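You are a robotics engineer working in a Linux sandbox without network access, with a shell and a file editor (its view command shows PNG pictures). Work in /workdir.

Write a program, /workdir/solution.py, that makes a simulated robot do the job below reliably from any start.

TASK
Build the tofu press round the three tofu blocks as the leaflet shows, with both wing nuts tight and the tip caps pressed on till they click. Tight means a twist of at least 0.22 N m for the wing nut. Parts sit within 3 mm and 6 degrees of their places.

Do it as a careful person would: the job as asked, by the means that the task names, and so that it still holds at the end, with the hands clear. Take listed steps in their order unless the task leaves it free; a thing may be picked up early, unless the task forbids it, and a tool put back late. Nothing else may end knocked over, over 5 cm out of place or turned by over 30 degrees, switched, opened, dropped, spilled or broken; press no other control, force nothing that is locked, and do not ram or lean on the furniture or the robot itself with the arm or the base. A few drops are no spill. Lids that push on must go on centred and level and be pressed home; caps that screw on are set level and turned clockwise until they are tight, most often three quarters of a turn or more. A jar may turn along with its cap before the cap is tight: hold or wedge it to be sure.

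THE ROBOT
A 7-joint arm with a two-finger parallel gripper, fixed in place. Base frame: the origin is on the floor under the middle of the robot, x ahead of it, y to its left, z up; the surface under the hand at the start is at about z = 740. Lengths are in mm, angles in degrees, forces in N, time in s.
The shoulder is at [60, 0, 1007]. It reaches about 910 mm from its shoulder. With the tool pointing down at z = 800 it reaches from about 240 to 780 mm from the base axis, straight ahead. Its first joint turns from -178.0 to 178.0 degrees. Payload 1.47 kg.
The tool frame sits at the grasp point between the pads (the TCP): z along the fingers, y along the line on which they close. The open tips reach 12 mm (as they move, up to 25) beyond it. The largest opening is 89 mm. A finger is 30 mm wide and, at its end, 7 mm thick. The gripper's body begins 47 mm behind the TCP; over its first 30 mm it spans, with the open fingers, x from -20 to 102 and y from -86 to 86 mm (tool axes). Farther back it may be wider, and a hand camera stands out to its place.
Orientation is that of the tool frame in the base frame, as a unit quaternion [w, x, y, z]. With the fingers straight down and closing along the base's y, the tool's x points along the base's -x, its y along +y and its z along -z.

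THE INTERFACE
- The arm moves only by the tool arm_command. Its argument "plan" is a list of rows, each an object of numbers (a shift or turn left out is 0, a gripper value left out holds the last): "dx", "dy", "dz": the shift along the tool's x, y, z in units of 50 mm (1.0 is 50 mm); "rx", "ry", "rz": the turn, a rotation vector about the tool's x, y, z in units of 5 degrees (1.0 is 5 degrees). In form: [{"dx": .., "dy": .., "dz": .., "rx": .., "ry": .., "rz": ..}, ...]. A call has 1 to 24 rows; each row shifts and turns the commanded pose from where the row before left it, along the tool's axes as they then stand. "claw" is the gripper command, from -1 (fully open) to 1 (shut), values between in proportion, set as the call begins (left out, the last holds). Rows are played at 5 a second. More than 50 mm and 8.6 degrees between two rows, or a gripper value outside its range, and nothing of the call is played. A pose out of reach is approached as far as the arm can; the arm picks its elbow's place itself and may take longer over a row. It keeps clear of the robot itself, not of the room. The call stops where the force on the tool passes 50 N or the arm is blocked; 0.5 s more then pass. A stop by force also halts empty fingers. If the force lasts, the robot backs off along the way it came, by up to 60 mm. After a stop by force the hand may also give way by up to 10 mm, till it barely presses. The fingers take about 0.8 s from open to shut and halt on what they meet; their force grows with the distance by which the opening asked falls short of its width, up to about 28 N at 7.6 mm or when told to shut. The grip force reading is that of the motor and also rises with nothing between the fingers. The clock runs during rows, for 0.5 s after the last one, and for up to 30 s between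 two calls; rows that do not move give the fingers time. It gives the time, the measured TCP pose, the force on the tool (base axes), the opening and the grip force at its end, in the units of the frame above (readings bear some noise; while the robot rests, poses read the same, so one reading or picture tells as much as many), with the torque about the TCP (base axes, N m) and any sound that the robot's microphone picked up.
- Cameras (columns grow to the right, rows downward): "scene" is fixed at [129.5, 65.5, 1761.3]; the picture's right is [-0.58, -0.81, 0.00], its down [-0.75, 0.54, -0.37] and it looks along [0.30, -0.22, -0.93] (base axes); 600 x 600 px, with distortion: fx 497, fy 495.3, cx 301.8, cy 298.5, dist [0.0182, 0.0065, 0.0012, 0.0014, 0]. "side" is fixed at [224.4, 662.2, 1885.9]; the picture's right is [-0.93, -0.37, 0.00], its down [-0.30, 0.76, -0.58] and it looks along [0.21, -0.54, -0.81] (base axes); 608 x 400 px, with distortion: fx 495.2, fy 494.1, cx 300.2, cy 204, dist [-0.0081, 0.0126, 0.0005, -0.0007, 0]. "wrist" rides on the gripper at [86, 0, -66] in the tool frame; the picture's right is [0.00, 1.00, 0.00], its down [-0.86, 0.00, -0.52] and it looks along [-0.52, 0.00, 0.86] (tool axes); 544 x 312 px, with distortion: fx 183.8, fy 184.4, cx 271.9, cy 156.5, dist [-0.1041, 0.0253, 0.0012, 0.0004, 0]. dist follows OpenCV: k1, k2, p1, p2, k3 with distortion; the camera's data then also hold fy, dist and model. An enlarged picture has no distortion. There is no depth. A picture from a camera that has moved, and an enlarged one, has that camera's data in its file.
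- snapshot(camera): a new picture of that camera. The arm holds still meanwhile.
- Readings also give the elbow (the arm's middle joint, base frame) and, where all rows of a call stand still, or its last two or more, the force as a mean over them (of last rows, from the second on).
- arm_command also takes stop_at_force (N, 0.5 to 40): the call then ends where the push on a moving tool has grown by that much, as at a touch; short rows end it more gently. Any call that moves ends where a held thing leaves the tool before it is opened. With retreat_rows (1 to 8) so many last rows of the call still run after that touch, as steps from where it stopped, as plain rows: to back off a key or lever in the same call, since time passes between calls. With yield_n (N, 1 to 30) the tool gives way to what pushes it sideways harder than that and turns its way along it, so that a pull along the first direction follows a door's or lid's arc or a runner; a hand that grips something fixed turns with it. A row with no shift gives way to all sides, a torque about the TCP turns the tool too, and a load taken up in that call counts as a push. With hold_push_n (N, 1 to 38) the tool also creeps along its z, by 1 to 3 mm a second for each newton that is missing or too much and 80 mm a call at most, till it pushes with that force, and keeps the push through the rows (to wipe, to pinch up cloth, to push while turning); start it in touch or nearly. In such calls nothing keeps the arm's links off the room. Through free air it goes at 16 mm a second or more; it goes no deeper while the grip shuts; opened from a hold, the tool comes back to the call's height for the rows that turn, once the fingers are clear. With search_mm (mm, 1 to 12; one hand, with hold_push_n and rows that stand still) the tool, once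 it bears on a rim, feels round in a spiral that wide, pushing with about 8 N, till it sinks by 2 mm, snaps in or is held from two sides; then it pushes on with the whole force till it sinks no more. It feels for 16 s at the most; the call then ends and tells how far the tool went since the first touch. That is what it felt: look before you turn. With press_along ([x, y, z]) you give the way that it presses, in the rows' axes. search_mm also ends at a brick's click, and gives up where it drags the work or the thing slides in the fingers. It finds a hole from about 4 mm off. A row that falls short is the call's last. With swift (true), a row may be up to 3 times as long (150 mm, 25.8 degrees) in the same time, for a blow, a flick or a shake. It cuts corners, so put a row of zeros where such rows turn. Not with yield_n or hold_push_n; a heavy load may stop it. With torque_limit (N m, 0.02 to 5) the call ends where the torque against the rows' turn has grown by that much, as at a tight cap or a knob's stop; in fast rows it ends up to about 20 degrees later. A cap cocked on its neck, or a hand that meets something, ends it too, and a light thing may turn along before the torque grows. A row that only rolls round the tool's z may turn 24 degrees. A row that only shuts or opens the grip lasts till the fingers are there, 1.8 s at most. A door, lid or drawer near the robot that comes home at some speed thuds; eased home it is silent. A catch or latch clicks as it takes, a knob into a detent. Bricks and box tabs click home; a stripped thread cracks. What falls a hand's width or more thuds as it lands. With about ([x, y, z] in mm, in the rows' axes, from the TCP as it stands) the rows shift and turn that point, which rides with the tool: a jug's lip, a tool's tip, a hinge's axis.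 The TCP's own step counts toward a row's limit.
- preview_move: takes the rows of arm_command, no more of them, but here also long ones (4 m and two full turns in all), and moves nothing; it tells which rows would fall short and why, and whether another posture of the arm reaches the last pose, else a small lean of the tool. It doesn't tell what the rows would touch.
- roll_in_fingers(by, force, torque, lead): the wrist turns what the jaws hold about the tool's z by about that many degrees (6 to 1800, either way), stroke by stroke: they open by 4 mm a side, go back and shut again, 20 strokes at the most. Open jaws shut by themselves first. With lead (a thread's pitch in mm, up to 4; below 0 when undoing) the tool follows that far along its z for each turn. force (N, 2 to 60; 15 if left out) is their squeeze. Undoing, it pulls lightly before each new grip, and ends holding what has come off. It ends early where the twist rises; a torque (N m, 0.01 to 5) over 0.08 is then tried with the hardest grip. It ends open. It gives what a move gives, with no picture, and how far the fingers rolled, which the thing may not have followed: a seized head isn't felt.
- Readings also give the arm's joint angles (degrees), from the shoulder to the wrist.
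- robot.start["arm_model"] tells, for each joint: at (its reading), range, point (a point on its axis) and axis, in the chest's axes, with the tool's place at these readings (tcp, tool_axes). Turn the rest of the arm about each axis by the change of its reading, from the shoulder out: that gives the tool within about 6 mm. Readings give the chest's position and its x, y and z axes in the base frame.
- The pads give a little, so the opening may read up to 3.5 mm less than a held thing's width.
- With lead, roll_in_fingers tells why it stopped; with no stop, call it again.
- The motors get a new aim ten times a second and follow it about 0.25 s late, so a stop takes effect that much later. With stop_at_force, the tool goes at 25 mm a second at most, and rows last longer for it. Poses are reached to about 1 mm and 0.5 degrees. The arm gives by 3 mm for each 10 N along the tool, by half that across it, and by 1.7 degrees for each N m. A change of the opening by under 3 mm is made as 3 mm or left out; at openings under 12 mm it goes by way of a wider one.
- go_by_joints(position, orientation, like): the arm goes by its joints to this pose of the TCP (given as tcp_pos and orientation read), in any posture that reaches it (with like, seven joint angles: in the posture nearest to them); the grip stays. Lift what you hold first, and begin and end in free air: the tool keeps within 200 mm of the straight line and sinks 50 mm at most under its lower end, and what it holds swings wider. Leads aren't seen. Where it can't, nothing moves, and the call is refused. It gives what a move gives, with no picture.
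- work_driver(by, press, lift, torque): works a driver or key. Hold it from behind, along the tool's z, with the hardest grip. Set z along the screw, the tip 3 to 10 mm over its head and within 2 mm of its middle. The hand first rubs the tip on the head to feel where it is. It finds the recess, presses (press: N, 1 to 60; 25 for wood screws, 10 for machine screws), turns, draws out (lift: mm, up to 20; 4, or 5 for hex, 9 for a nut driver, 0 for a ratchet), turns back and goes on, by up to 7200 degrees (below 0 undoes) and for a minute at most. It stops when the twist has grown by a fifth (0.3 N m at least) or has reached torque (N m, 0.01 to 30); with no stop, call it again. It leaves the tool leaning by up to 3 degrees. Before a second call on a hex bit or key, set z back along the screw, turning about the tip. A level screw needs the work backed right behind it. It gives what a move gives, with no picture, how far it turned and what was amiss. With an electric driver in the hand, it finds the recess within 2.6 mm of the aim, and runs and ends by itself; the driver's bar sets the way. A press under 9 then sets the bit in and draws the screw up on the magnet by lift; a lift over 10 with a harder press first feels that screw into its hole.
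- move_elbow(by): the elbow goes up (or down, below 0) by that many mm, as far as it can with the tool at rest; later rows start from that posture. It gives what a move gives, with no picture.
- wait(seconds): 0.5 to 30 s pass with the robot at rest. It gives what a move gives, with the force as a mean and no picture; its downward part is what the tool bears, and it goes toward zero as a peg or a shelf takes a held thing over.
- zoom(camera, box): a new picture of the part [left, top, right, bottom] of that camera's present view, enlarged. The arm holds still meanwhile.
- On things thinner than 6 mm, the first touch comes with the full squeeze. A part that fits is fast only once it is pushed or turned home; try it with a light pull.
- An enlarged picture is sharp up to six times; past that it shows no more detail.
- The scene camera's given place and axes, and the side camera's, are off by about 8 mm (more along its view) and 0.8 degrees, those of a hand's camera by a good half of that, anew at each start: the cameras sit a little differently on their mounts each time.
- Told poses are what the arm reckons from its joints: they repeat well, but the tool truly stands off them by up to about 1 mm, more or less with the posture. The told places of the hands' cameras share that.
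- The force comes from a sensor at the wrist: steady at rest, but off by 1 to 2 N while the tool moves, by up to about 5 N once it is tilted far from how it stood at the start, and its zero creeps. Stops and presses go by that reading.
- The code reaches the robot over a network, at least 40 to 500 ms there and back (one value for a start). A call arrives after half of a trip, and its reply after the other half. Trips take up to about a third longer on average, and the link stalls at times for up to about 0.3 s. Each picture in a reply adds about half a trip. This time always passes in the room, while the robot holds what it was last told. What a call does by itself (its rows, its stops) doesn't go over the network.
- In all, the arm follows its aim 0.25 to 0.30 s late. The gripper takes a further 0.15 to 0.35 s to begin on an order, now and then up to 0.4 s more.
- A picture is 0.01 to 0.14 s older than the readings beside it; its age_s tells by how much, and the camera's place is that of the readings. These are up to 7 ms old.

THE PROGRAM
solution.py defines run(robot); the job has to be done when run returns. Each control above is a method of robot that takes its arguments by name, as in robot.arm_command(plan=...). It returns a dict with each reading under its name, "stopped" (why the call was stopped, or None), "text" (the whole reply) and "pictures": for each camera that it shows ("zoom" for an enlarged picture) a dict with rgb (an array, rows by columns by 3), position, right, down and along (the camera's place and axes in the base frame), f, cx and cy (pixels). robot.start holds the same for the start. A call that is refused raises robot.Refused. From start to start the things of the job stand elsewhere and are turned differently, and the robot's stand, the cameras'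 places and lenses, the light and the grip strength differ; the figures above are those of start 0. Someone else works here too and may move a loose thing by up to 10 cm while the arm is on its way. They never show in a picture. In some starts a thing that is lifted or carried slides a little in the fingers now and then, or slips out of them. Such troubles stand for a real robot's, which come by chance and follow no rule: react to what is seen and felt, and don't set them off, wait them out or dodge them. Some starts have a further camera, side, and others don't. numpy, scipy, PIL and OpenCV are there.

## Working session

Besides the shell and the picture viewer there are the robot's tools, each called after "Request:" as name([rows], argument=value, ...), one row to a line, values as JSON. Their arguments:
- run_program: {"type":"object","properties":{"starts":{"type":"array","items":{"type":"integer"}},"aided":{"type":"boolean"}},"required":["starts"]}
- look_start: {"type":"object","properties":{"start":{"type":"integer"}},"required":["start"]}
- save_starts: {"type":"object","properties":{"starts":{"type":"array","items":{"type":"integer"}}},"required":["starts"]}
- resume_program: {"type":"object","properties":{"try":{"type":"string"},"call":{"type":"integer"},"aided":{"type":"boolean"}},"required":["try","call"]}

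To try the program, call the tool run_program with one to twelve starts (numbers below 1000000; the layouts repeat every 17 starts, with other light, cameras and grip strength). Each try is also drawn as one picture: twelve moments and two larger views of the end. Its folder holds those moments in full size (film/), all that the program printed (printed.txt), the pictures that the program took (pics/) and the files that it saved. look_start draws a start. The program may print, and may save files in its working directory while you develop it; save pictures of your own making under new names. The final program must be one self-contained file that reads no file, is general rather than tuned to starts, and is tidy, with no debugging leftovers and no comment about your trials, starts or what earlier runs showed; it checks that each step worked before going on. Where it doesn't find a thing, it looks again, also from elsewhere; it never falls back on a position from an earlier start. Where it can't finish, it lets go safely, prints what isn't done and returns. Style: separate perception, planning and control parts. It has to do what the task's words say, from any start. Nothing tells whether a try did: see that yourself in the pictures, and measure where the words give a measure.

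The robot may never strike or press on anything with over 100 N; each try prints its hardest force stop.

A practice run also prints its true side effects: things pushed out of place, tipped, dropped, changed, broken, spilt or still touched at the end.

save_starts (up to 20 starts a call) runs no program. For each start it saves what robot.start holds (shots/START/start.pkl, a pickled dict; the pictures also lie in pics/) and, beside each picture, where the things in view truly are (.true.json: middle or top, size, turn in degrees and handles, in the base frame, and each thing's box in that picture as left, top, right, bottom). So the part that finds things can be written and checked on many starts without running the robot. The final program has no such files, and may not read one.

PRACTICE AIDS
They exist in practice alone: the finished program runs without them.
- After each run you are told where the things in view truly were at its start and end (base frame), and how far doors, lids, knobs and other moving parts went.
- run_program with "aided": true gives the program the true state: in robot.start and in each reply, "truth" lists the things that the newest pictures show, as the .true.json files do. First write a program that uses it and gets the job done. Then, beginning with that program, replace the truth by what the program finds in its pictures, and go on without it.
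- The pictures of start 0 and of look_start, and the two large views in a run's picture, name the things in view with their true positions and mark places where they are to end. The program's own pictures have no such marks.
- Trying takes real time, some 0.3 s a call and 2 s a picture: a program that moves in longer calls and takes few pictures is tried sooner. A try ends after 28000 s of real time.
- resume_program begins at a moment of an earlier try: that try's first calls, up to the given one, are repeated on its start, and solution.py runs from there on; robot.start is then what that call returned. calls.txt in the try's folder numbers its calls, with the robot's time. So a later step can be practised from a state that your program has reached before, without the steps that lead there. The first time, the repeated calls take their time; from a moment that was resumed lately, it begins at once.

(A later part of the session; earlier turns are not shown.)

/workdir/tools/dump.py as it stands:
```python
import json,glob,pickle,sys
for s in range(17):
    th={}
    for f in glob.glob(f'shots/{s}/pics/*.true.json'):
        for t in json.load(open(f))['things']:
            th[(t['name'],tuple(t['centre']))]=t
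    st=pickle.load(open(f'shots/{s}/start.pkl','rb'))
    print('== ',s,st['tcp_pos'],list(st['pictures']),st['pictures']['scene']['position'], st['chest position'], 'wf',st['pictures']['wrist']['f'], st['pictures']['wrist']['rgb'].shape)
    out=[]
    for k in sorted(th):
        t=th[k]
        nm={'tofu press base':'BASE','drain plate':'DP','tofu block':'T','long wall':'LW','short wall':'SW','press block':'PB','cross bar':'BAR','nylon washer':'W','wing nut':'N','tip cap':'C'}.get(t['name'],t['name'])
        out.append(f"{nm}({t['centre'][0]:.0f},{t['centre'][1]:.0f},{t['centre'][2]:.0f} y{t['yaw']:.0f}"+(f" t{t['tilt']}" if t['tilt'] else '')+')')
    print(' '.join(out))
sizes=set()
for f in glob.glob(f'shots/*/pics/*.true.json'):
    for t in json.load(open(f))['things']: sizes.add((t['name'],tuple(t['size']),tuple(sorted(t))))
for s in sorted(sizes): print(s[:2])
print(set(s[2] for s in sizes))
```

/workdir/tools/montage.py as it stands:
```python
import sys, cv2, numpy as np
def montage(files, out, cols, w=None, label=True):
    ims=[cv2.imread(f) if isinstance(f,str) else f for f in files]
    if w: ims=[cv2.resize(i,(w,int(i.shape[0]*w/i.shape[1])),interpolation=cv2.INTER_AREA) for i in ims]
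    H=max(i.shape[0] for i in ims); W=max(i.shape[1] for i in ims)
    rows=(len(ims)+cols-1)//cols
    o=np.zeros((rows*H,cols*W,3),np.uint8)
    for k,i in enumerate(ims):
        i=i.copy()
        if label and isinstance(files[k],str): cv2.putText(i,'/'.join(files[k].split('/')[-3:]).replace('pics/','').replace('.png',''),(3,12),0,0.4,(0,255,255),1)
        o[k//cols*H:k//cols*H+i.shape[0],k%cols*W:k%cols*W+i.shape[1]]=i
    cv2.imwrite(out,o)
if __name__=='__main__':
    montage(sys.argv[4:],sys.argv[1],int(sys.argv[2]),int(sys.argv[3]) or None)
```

Request:
run_program(starts=[0], aided=true)

```text
start 0: the program ran to its end; ended at 22 s after 20 calls; force stops 0; side effects: none; picture: runs/004_start0/film.png
truly, at the start (base frame, mm): tofu press base middle [543.0, -77.0, 815.0], turned 3.0 degrees; drain plate middle [488.0, -255.0, 755.0], turned -90.0 degrees; tofu block middle [594.0, -314.0, 771.0], turned 104.0 degrees; tofu block middle [750.0, -271.0, 761.0], turned -149.0 degrees; tofu block middle [604.0, -460.0, 761.0], turned -114.0 degrees; long wall middle [513.0, 210.0, 780.0], turned -88.0 degrees; short wall middle [393.0, 206.0, 780.0], turned -88.0 degrees; long wall middle [573.0, 213.0, 780.0], turned -88.0 degrees; short wall middle [453.0, 208.0, 780.0], turned -88.0 degrees; press block middle [422.0, -466.0, 762.0], turned 142.0 degrees; cross bar middle [300.0, 175.0, 760.0], turned 107.0 degrees; nylon washer middle [445.0, -342.0, 754.0], turned 37.0 degrees; nylon washer middle [300.0, -349.0, 754.0], turned 161.0 degrees; wing nut middle [303.0, -449.0, 752.0], turned 85.0 degrees; tip cap middle [326.0, -268.0, 758.0], turned 117.0 degrees; wing nut middle [391.0, -278.0, 760.0], turned 176.0 degrees
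truly, at the end (base frame, mm): tofu press base middle [543.0, -77.0, 815.0], turned 3.0 degrees; drain plate middle [488.0, -255.0, 755.0], turned -90.0 degrees; tofu block middle [594.0, -314.0, 771.0], turned 104.0 degrees; tofu block middle [750.0, -271.0, 761.0], turned -149.0 degrees; tofu block middle [604.0, -460.0, 761.0], turned -114.0 degrees; long wall middle [513.0, 210.0, 780.0], turned -88.0 degrees; short wall middle [393.0, 206.0, 780.0], turned -88.0 degrees; long wall middle [573.0, 213.0, 780.0], turned -88.0 degrees; short wall middle [453.0, 208.0, 780.0], turned -88.0 degrees; press block middle [422.0, -466.0, 762.0], turned 142.0 degrees; cross bar middle [300.0, 175.0, 760.0], turned 107.0 degrees; nylon washer middle [445.0, -342.0, 754.0], turned 37.0 degrees; nylon washer middle [300.0, -349.0, 754.0], turned 161.0 degrees; wing nut middle [303.0, -449.0, 752.0], turned 85.0 degrees; tip cap middle [326.0, -268.0, 758.0], turned 117.0 degrees; wing nut middle [391.0, -278.0, 760.0], turned 176.0 degrees
0, 0.0], [0.0, 1.0, 0.0], [0.0, 0.0, 1.0]]
-- preview_move 0.91 s {} ['would fall short'] None
would fall short: row 2, 3 (row 2: the arm is stretched; short by 211.0 mm and 0.0 degrees; another posture of the arm reaches the last pose)
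-- preview_move 0.28 s {} ['every row is in reach'] None
every row is in reach
-- snapshot 0.73 s {'wrist': ((312, 544, 3), 183.8, 271.9, 156.5)} ['taken'] None
taken
dict_keys(['stopped', 'text', 'taken', 'truth', 'pictures']) {'position': array([ 536.5,  -32.8, 1067.2]), 'right': array([-0.0856, -0.9963, -0.0015]), 'down': array([-0.8541,  0.0726,  0.515 ]), 'along': array([-0.5131,  0.0453, -0.8571]), 'f': 183.8, 'cx': 271.9, 'cy': 156.5, 'fy': 184.4, 'dist': array([-0.1041,  0.0253,  0.0012,  0.0004,  0.    ]), 'model': 'radial', 'age_s': 0.097}
-- zoom 0.73 s {'zoom': ((314, 544, 3), 166.0, 272.3, 157.8)} ['0.90 times; it has an f, cx and cy of its own'] None
0.90 times; it has an f, cx and cy of its own
dict_keys(['stopped', 'text', '0.90 times; it has an f, cx and cy of its own', 'truth', 'pictures']) {'position': array([ 536.5,  -32.8, 1067.2]), 'right': array([-0.0856, -0.9963, -0.0015]), 'down': array([-0.8541,  0.0726,  0.515 ]), 'along': array([-0.5131,  0.0453, -0.8571]), 'f': 166.0, 'cx': 272.3, 'cy': 157.8, 'age_s': 0.107}
-- zoom 0.73 s {'zoom': ((314, 544, 3), 267.4, 272.0, 67.0)} ['1.45 times; it has an f, cx and cy of its own'] None
1.45 times; it has an f, cx and cy of its own
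-- zoom 0.66 s {'zoom': ((314, 544, 3), 272.2, 271.8, 66.6)} ['1.48 times; it has an f, cx and cy of its own'] None
1.48 times; it has an f, cx and cy of its own
-- zoom 0.61 s {'zoom': ((314, 544, 3), 2456.2, 264.1, -734.7)} ['13.36 times; it has an f, cx and cy of its own'] None
13.36 times; it has an f, cx and cy of its own
zoom REFUSED 342 is not a number from 0 to 312
-- zoom 1.15 s {'zoom': ((600, 600, 3), 499.0, 301.6, 299.0)} ['1.00 times; it has an f, cx and cy of its own'] None
1.00 times; it has an f, cx and cy of its own
-- wait 1.16 s {} ['mean force'] None
clock: 12.0
tcp_pos: [449.9, -24.7, 1000.5]
orientation: [-0.001, 0.999, -0.043, 0.001]
wrist_force: [-0.2, 0.1, 0.1]
mean force: [-0.18, 0.13, 0.01]
torque: [-0.03, -0.04, 0.0]
grip_width: 44.4
grasp_force: 0.1
joint angles: [-2.7, -16.4, -0.9, 128.3, -0.2, 68.0, 1.5]
elbow: [28.0, 1.1, 1302.9]
chest position: [-0.0, -0.1, 1007.1]
chest axes: [[1.0, 0.0, 0.0], [0.0, 1.0, 0.0], [0.0, 0.0, 1.0]]
0.5 22.5 0.1 13.6
0.8 8.4 0.0 15.8
1.0 0.0 22.4 18.1
-0.5 66.3 0.0 20.7
```

```bash
cd /workdir && d=$(ls -d runs/* | tail -1); head -c 5000 $d/printed.txt; ls $d/pics
```

```text
/workdir/runs/004_start0 ['.link', 'solution.py', 'printed.txt', 'pics'] True 2
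mm 0.1411457061767578
-- go_by_joints 1.99 s {} [] None
clock: 3.4
tcp_pos: [400.3, 0.6, 1000.6]
orientation: [0.001, 1.0, -0.001, -0.001]
wrist_force: [0.2, 0.0, -0.1]
torque: [0.0, 0.01, -0.01]
grip_width: 88.8
grasp_force: 0.0
joint angles: [-0.7, -26.5, 0.7, 136.6, 0.2, 69.9, 0.0]
elbow: [-23.9, 2.1, 1293.1]
chest position: [-0.0, -0.1, 1007.1]
chest axes: [[1.0, 0.0, 0.0], [0.0, 1.0, 0.0], [0.0, 0.0, 1.0]]
-- arm_command 1.21 s {} ["joints allow a turn about the tool's z of"] None
clock: 5.2
tcp_pos: [450.0, -24.7, 1000.4]
orientation: [-0.001, 0.999, -0.043, 0.001]
wrist_force: [-0.1, 0.1, 0.0]
torque: [-0.02, -0.02, 0.0]
grip_width: 44.4
grasp_force: 0.1
joint angles: [-2.7, -16.4, -0.9, 128.3, -0.2, 68.0, 1.5]
elbow: [28.0, 1.1, 1302.9]
joints allow a turn about the tool's z of: [180.0, -180.0]
chest position: [-0.0, -0.1, 1007.1]
chest axes: [[1.0, 0.0, 0.0], [0.0, 1.0, 0.0], [0.0, 0.0, 1.0]]
-- preview_move 0.91 s {} ['would fall short'] None
would fall short: row 2, 3 (row 2: the arm is stretched; short by 211.0 mm and 0.0 degrees; another posture of the arm reaches the last pose)
-- preview_move 0.28 s {} ['every row is in reach'] None
every row is in reach
-- snapshot 0.73 s {'wrist': ((312, 544, 3), 183.8, 271.9, 156.5)} ['taken'] None
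taken
dict_keys(['stopped', 'text', 'taken', 'truth', 'pictures']) {'position': array([ 536.5,  -32.8, 1067.2]), 'right': array([-0.0856, -0.9963, -0.0015]), 'down': array([-0.8541,  0.0726,  0.515 ]), 'along': array([-0.5131,  0.0453, -0.8571]), 'f': 183.8, 'cx': 271.9, 'cy': 156.5, 'fy': 184.4, 'dist': array([-0.1041,  0.0253,  0.0012,  0.0004,  0.    ]), 'model': 'radial', 'age_s': 0.097}
-- zoom 0.73 s {'zoom': ((314, 544, 3), 166.0, 272.3, 157.8)} ['0.90 times; it has an f, cx and cy of its own'] None
0.90 times; it has an f, cx and cy of its own
dict_keys(['stopped', 'text', '0.90 times; it has an f, cx and cy of its own', 'truth', 'pictures']) {'position': array([ 536.5,  -32.8, 1067.2]), 'right': array([-0.0856, -0.9963, -0.0015]), 'down': array([-0.8541,  0.0726,  0.515 ]), 'along': array([-0.5131,  0.0453, -0.8571]), 'f': 166.0, 'cx': 272.3, 'cy': 157.8, 'age_s': 0.107}
-- zoom 0.73 s {'zoom': ((314, 544, 3), 267.4, 272.0, 67.0)} ['1.45 times; it has an f, cx and cy of its own'] None
1.45 times; it has an f, cx and cy of its own
-- zoom 0.66 s {'zoom': ((314, 544, 3), 272.2, 271.8, 66.6)} ['1.48 times; it has an f, cx and cy of its own'] None
1.48 times; it has an f, cx and cy of its own
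-- zoom 0.61 s {'zoom': ((314, 544, 3), 2456.2, 264.1, -734.7)} ['13.36 times; it has an f, cx and cy of its own'] None
13.36 times; it has an f, cx and cy of its own
zoom REFUSED 342 is not a number from 0 to 312
-- zoom 1.15 s {'zoom': ((600, 600, 3), 499.0, 301.6, 299.0)} ['1.00 times; it has an f, cx and cy of its own'] None
1.00 times; it has an f, cx and cy of its own
-- wait 1.16 s {} ['mean force'] None
clock: 12.0
tcp_pos: [449.9, -24.7, 1000.5]
orientation: [-0.001, 0.999, -0.043, 0.001]
wrist_force: [-0.2, 0.1, 0.1]
mean force: [-0.18, 0.13, 0.01]
torque: [-0.03, -0.04, 0.0]
grip_width: 44.4
grasp_force: 0.1
joint angles: [-2.7, -16.4, -0.9, 128.3, -0.2, 68.0, 1.5]
elbow: [28.0, 1.1, 1302.9]
chest position: [-0.0, -0.1, 1007.1]
chest axes: [[1.0, 0.0, 0.0], [0.0, 1.0, 0.0], [0.0, 0.0, 1.0]]
0.5 22.5 0.1 13.6
0.8 8.4 0.0 15.8
1.0 0.0 22.4 18.1
-0.5 66.3 0.0 20.7
000_scene.json
000_scene.png
000_side.json
000_side.png
000_wrist.json
000_wrist.png
006_wrist.json
006_wrist.png
007_zoom.json
007_zoom.png
008_zoom.json
008_zoom.png
009_zoom.json
009_zoom.png
010_zoom.json
010_zoom.png
011_zoom.json
011_zoom.png
015_zoom.json
015_zoom.png
018_zoom.json
018_zoom.png
020_zoom.json
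020_zoom.png
022_zoom.json
022_zoom.png
```

```bash
cd /workdir && d=$(ls -d runs/* | tail -1); python3 tools/montage.py /tmp/m.png 2 0 $d/pics/006_wrist.png $d/pics/007_zoom.png $d/pics/0{15,18,20,22}_zoom.png; df -h /workdir | tail -1
```

```text
/dev/vda        252G  1.5G   80G   2% /
```

View /tmp/m.png

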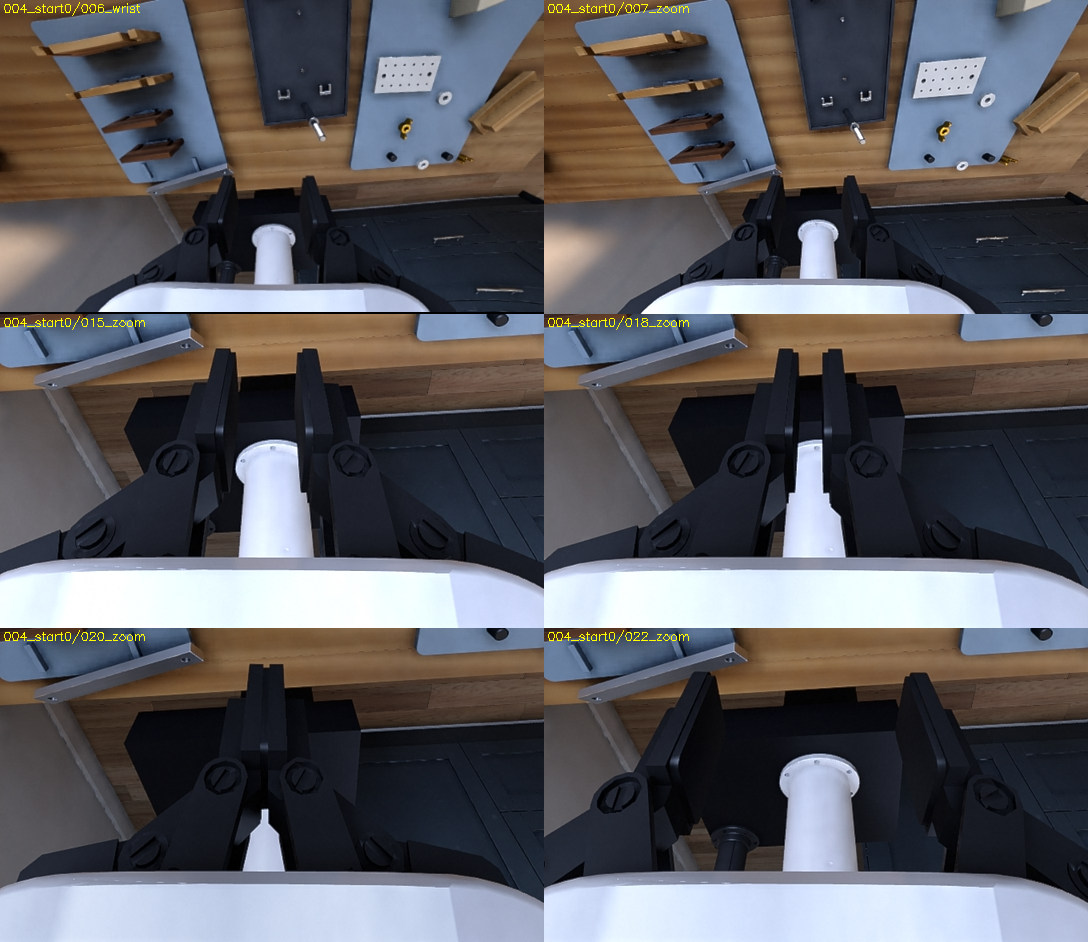

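```bash
mkdir -p /workdir/src /workdir/data && cd /workdir
cat > src/explore.py <<'EOF'
import pickle, time, numpy as np
from scipy.spatial.transform import Rotation as Rot
def q_of(R):
    x,y,z,w=Rot.from_matrix(R).as_quat(); return [float(w),float(x),float(y),float(z)]
def R_of(q): return Rot.from_quat([q[1],q[2],q[3],q[0]]).as_matrix()
def down(yaw,pitch=0,roll=0):
    c,s=np.cos(np.radians(yaw)),np.sin(np.radians(yaw))
    return np.array([[c,s,0],[s,-c,0],[0,0,-1.]])@Rot.from_euler('YX',[pitch,roll],degrees=True).as_matrix()
CAM=np.array([86,0,-66.]); AL=np.array([-.5175,0,.8557]); DN=np.array([-.8557,0,-.5175])
class X:
    def __init__(s,robot): s.r=robot; s.last=robot.start; s.shots=[]; s.truth=robot.start.get('truth')
    @property
    def p(s): return np.array(s.last['tcp_pos'])
    @property
    def R(s): return R_of(s.last['orientation'])
    def jump(s,p,R):
        a=np.degrees(np.arctan2(p[1],p[0]-60)); yaw=np.degrees(np.arctan2(R[1,0],R[0,0]))
        s.last=s.r.go_by_joints(position=[float(v) for v in p],orientation=q_of(R),like=[a,0,0,110,0,70,float(np.clip((a-yaw+180)%360-180,-170,170))]); return s.last
    def move(s,p,R=None,step=40,**k):
        R=s.R if R is None else R
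        p0,R0=s.p,s.R; rv=Rot.from_matrix(R0.T@R).as_rotvec(); d=np.array(p)-p0
        n=int(max(1,np.ceil(np.linalg.norm(d)/step),np.ceil(np.degrees(np.linalg.norm(rv))/8)))
        rows=[]
        for i in range(n):
            l=(R0@Rot.from_rotvec(rv*i/n).as_matrix()).T@d/n/50; w=np.degrees(rv)/n/5
            rows.append(dict(zip(('dx','dy','dz','rx','ry','rz'),map(float,(*l,*w)))))
        for i in range(0,n,24):
            s.last=s.r.arm_command(plan=rows[i:i+24],**k)
            if s.last['stopped']: print('STOP',s.last['stopped']); break
        return s.last
    def grip(s,w):
        s.last=s.r.arm_command(plan=[{}],claw=float(np.clip(1-w/44.4,-1,1))); return s.last
    def shot(s,tag,z=2,at=(272,120)):
        w,h=272/z,156/z; u=np.clip(at[0],w,544-w); v=np.clip(at[1],h,312-h)
        r=s.r.zoom(camera='wrist',box=[float(u-w),float(v-h),float(u+w),float(v+h)])
        s.truth=r.get('truth')
        s.shots.append(dict(tag=tag,pic=r['pictures']['zoom'],p=s.p,R=s.R,q=s.last['joint angles'],w=s.last['grip_width'],truth=s.truth))
    def view(s,tag,P,yaw,pitch,dist,z,roll=0):
        R=down(yaw,pitch,roll); d=AL-0.3*DN; d/=np.linalg.norm(d)
        p=np.array(P)-R@(CAM+d*dist)
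        s.move(p,R); s.shot(tag,z,(272,102))
    def say(s,t=''):
        l=s.last; print(t,l['clock'],l['tcp_pos'],'F',l.get('mean force',l['wrist_force']),'T',l['torque'],'w',l['grip_width'],l['grasp_force'],l['stopped'],[ (k,l[k]) for k in l if k not in ('stopped','text','clock','tcp_pos','orientation','wrist_force','torque','grip_width','grasp_force','joint angles','elbow','chest position','chest axes','truth','pictures','arm_model','mean force',"joints allow a turn about the tool's z of")])
    def save(s,n): pickle.dump(s.shots,open(n,'wb'))
EOF
cat > solution.py <<'EOF'
import sys; sys.path.insert(0,'/workdir/src')
from explore import *
def run(robot):
    x=X(robot)
    x.jump([450,-100,1020],down(0))
    B=[543,-77,770]
    for yaw,pitch,d in ((0,10,330),(60,0,330),(120,0,330),(60,-20,330),(0,-15,330),(-60,10,330),(-90,-25,330),(-150,0,330),(-90,15,330)):
        x.view('base',B,yaw,pitch,d,2.6)
    for tag,P,d,z in (('post',[443,-82,860],200,6),('clip',[470,-80,760],260,6)):
        for yaw,pitch in ((-150,-25),(-90,-25),(-20,10),(90,-20)):
            x.view(tag,P,yaw,pitch,d,z)
        x.move([450,-100,1020],down(0))
    for tag,P,d,z in (('nut',[391,-278,760],170,6),('washer',[445,-342,754],170,6),('cap',[326,-268,758],170,6),('plate',[488,-255,755],200,3.5),('tofu',[594,-314,771],200,5),('block',[422,-466,762],200,3.5)):
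        for yaw,pitch in ((-40,15),(-100,-25),(-170,-20),(-80,0)):
            x.view(tag,P,yaw,pitch,d,z)
    x.move([450,-100,1020],down(0))
    for tag,P,d,z in (('long',[573,213,780],230,3.3),('short',[393,206,780],230,4),('bar',[300,175,760],280,2.8)):
        for yaw,pitch in ((0,-15),(50,-10),(90,0),(160,-25),(90,15)):
            x.view(tag,P,yaw,pitch,d,z)
    x.move([400,-300,900],down(-30))
    for w in (89,60,40,20,10,0):
        x.grip(w); x.shot('grip',2 if w>30 else 3,(272,225))
    x.save('/workdir/data/geo0.pkl')
    for i in range(6):
        x.last=robot.arm_command(plan=[{'dx':0.006}]); x.say('small')
    for i in range(2):
        x.last=robot.arm_command(plan=[{'dy':1}]); x.say('big')
        x.last=robot.wait(seconds=0.5); x.say('wait')
        x.last=robot.arm_command(plan=[{'dy':-1}]); x.say('big')
        x.last=robot.arm_command(plan=[{}]); x.say('still')
EOF
```

```text
(no output)
```

Request:
run_program(starts=[0], aided=true)

```text
start 0: the program ran to its end; ended at 245 s after 143 calls; force stops 0; side effects: none; picture: runs/005_start0/film.png
truly, at the start (base frame, mm): tofu press base middle [543.0, -77.0, 815.0], turned 3.0 degrees; drain plate middle [488.0, -255.0, 755.0], turned -90.0 degrees; tofu block middle [594.0, -314.0, 771.0], turned 104.0 degrees; tofu block middle [750.0, -271.0, 761.0], turned -149.0 degrees; tofu block middle [604.0, -460.0, 761.0], turned -114.0 degrees; long wall middle [513.0, 210.0, 780.0], turned -88.0 degrees; short wall middle [393.0, 206.0, 780.0], turned -88.0 degrees; long wall middle [573.0, 213.0, 780.0], turned -88.0 degrees; short wall middle [453.0, 208.0, 780.0], turned -88.0 degrees; press block middle [422.0, -466.0, 762.0], turned 142.0 degrees; cross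 bar middle [300.0, 175.0, 760.0], turned 107.0 degrees; nylon washer middle [445.0, -342.0, 754.0], turned 37.0 degrees; nylon washer middle [300.0, -349.0, 754.0], turned 161.0 degrees; wing nut middle [303.0, -449.0, 752.0], turned 85.0 degrees; tip cap middle [326.0, -268.0, 758.0], turned 117.0 degrees; wing nut middle [391.0, -278.0, 760.0], turned 176.0 degrees
truly, at the end (base frame, mm): tofu press base middle [543.0, -77.0, 815.0], turned 3.0 degrees; drain plate middle [488.0, -255.0, 755.0], turned -90.0 degrees; tofu block middle [594.0, -314.0, 771.0], turned 104.0 degrees; tofu block middle [750.0, -271.0, 761.0], turned -149.0 degrees; tofu block middle [604.0, -460.0, 761.0], turned -114.0 degrees; long wall middle [513.0, 210.0, 780.0], turned -88.0 degrees; short wall middle [393.0, 206.0, 780.0], turned -88.0 degrees; long wall middle [573.0, 213.0, 780.0], turned -88.0 degrees; short wall middle [453.0, 208.0, 780.0], turned -88.0 degrees; press block middle [422.0, -466.0, 762.0], turned 142.0 degrees; cross bar middle [300.0, 175.0, 760.0], turned 107.0 degrees; nylon washer middle [445.0, -342.0, 754.0], turned 37.0 degrees; nylon washer middle [300.0, -349.0, 754.0], turned 161.0 degrees; wing nut middle [303.0, -449.0, 752.0], turned 85.0 degrees; tip cap middle [326.0, -268.0, 758.0], turned 117.0 degrees; wing nut middle [391.0, -278.0, 760.0], turned 176.0 degrees
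small 228.3 [400.0, -300.8, 900.0] F [-0.4, 0.0, -0.2] T [-0.01, -0.07, 0.0] w 0.0 22.8 None []
small 229.5 [400.0, -300.9, 900.1] F [-0.5, 0.1, -0.1] T [-0.03, -0.08, 0.0] w 0.0 23.0 None []
small 230.8 [400.0, -300.9, 900.1] F [-0.5, 0.0, -0.2] T [0.0, -0.08, 0.0] w 0.0 22.9 None []
small 232.0 [400.0, -300.9, 900.1] F [-0.4, 0.0, -0.1] T [0.0, -0.06, -0.01] w 0.0 22.1 None []
small 233.2 [400.8, -301.4, 900.1] F [-0.4, 0.1, -0.2] T [-0.02, -0.07, -0.01] w 0.0 22.3 None []
small 234.4 [400.8, -301.3, 900.2] F [-0.4, 0.1, 0.0] T [-0.02, -0.07, 0.0] w 0.0 22.7 None []
big 235.7 [376.3, -344.1, 900.1] F [-0.1, 0.5, 0.0] T [-0.09, -0.02, -0.01] w 0.0 22.6 None []
wait 237.2 [375.4, -344.5, 899.5] F [0.02, 0.34, 0.02] T [-0.06, 0.0, -0.01] w 0.0 22.4 None []
big 238.3 [400.6, -301.2, 899.4] F [-0.4, -0.3, 0.1] T [0.01, -0.04, -0.01] w 0.0 23.2 None []
still 239.5 [400.8, -300.9, 899.7] F [-0.19, -0.26, 0.27] T [0.03, -0.02, -0.01] w 0.0 22.9 None []
big 240.6 [376.5, -344.3, 899.6] F [0.0, 0.1, -0.6] T [-0.03, -0.01, -0.01] w 0.0 22.1 None []
wait 242.1 [376.2, -344.2, 899.4] F [-0.16, 0.06, -0.44] T [-0.02, -0.04, -0.02] w 0.0 22.9 None []
big 243.2 [400.7, -302.0, 899.6] F [0.2, -0.4, -0.4] T [0.03, 0.02, -0.01] w 0.0 22.3 None []
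still 244.4 [401.0, -301.3, 899.7] F [0.06, -0.13, -0.05] T [0.01, 0.02, -0.01] w 0.0 22.6 None []
```

```bash
cd /workdir && python3 - <<'EOF'
import pickle,sys,cv2
sys.path.insert(0,'tools'); from montage import montage
S=pickle.load(open('data/geo0.pkl','rb'))
print([(i,s['tag']) for i,s in enumerate(S) if i==0 or S[i-1]['tag']!=s['tag']])
def im(i):
    a=S[i]['pic']['rgb'][:,:,::-1].copy(); cv2.putText(a,str(i),(3,14),0,.5,(0,255,255)); return a
montage([im(i) for i in (0,2,5,9,10,12,13,14,15,17,18,19,21,23,27)],'/tmp/m.png',3)
montage([im(i) for i in (29,31,35,37,39,41,42,44,46,47,49,52,53,56,60)],'/tmp/m2.png',3)
for s in S[::6]: print(s['q'])
EOF
```

```text
[(0, 'base'), (9, 'post'), (13, 'clip'), (17, 'nut'), (21, 'washer'), (25, 'cap'), (29, 'plate'), (33, 'tofu'), (37, 'block'), (41, 'long'), (46, 'short'), (51, 'bar'), (56, 'grip')]
[-13.5, -14.3, 2.6, 126.0, 2.5, 58.6, -11.9]
[-13.3, 18.4, -20.6, 89.4, 26.8, 88.4, 51.6]
[52.2, -24.8, -45.0, 130.0, -38.0, 75.8, -67.5]
[7.6, 25.6, -63.3, 116.3, 40.0, 77.4, 24.6]
[25.6, 27.3, -68.2, 122.0, 32.6, 51.9, 17.9]
[90.9, -33.8, -123.8, 103.6, -5.2, 67.5, 67.6]
[116.9, -36.5, -133.5, 89.5, -28.3, 66.4, 68.8]
[63.0, 35.4, -52.7, 85.9, 22.1, 80.7, -41.4]
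[87.4, -27.6, -54.4, 137.1, -25.0, 62.3, -41.6]
[99.3, -49.8, -23.7, 157.4, -43.0, 80.9, -64.6]
[55.8, -35.2, -88.5, 124.3, -40.1, 63.4, 18.5]
```

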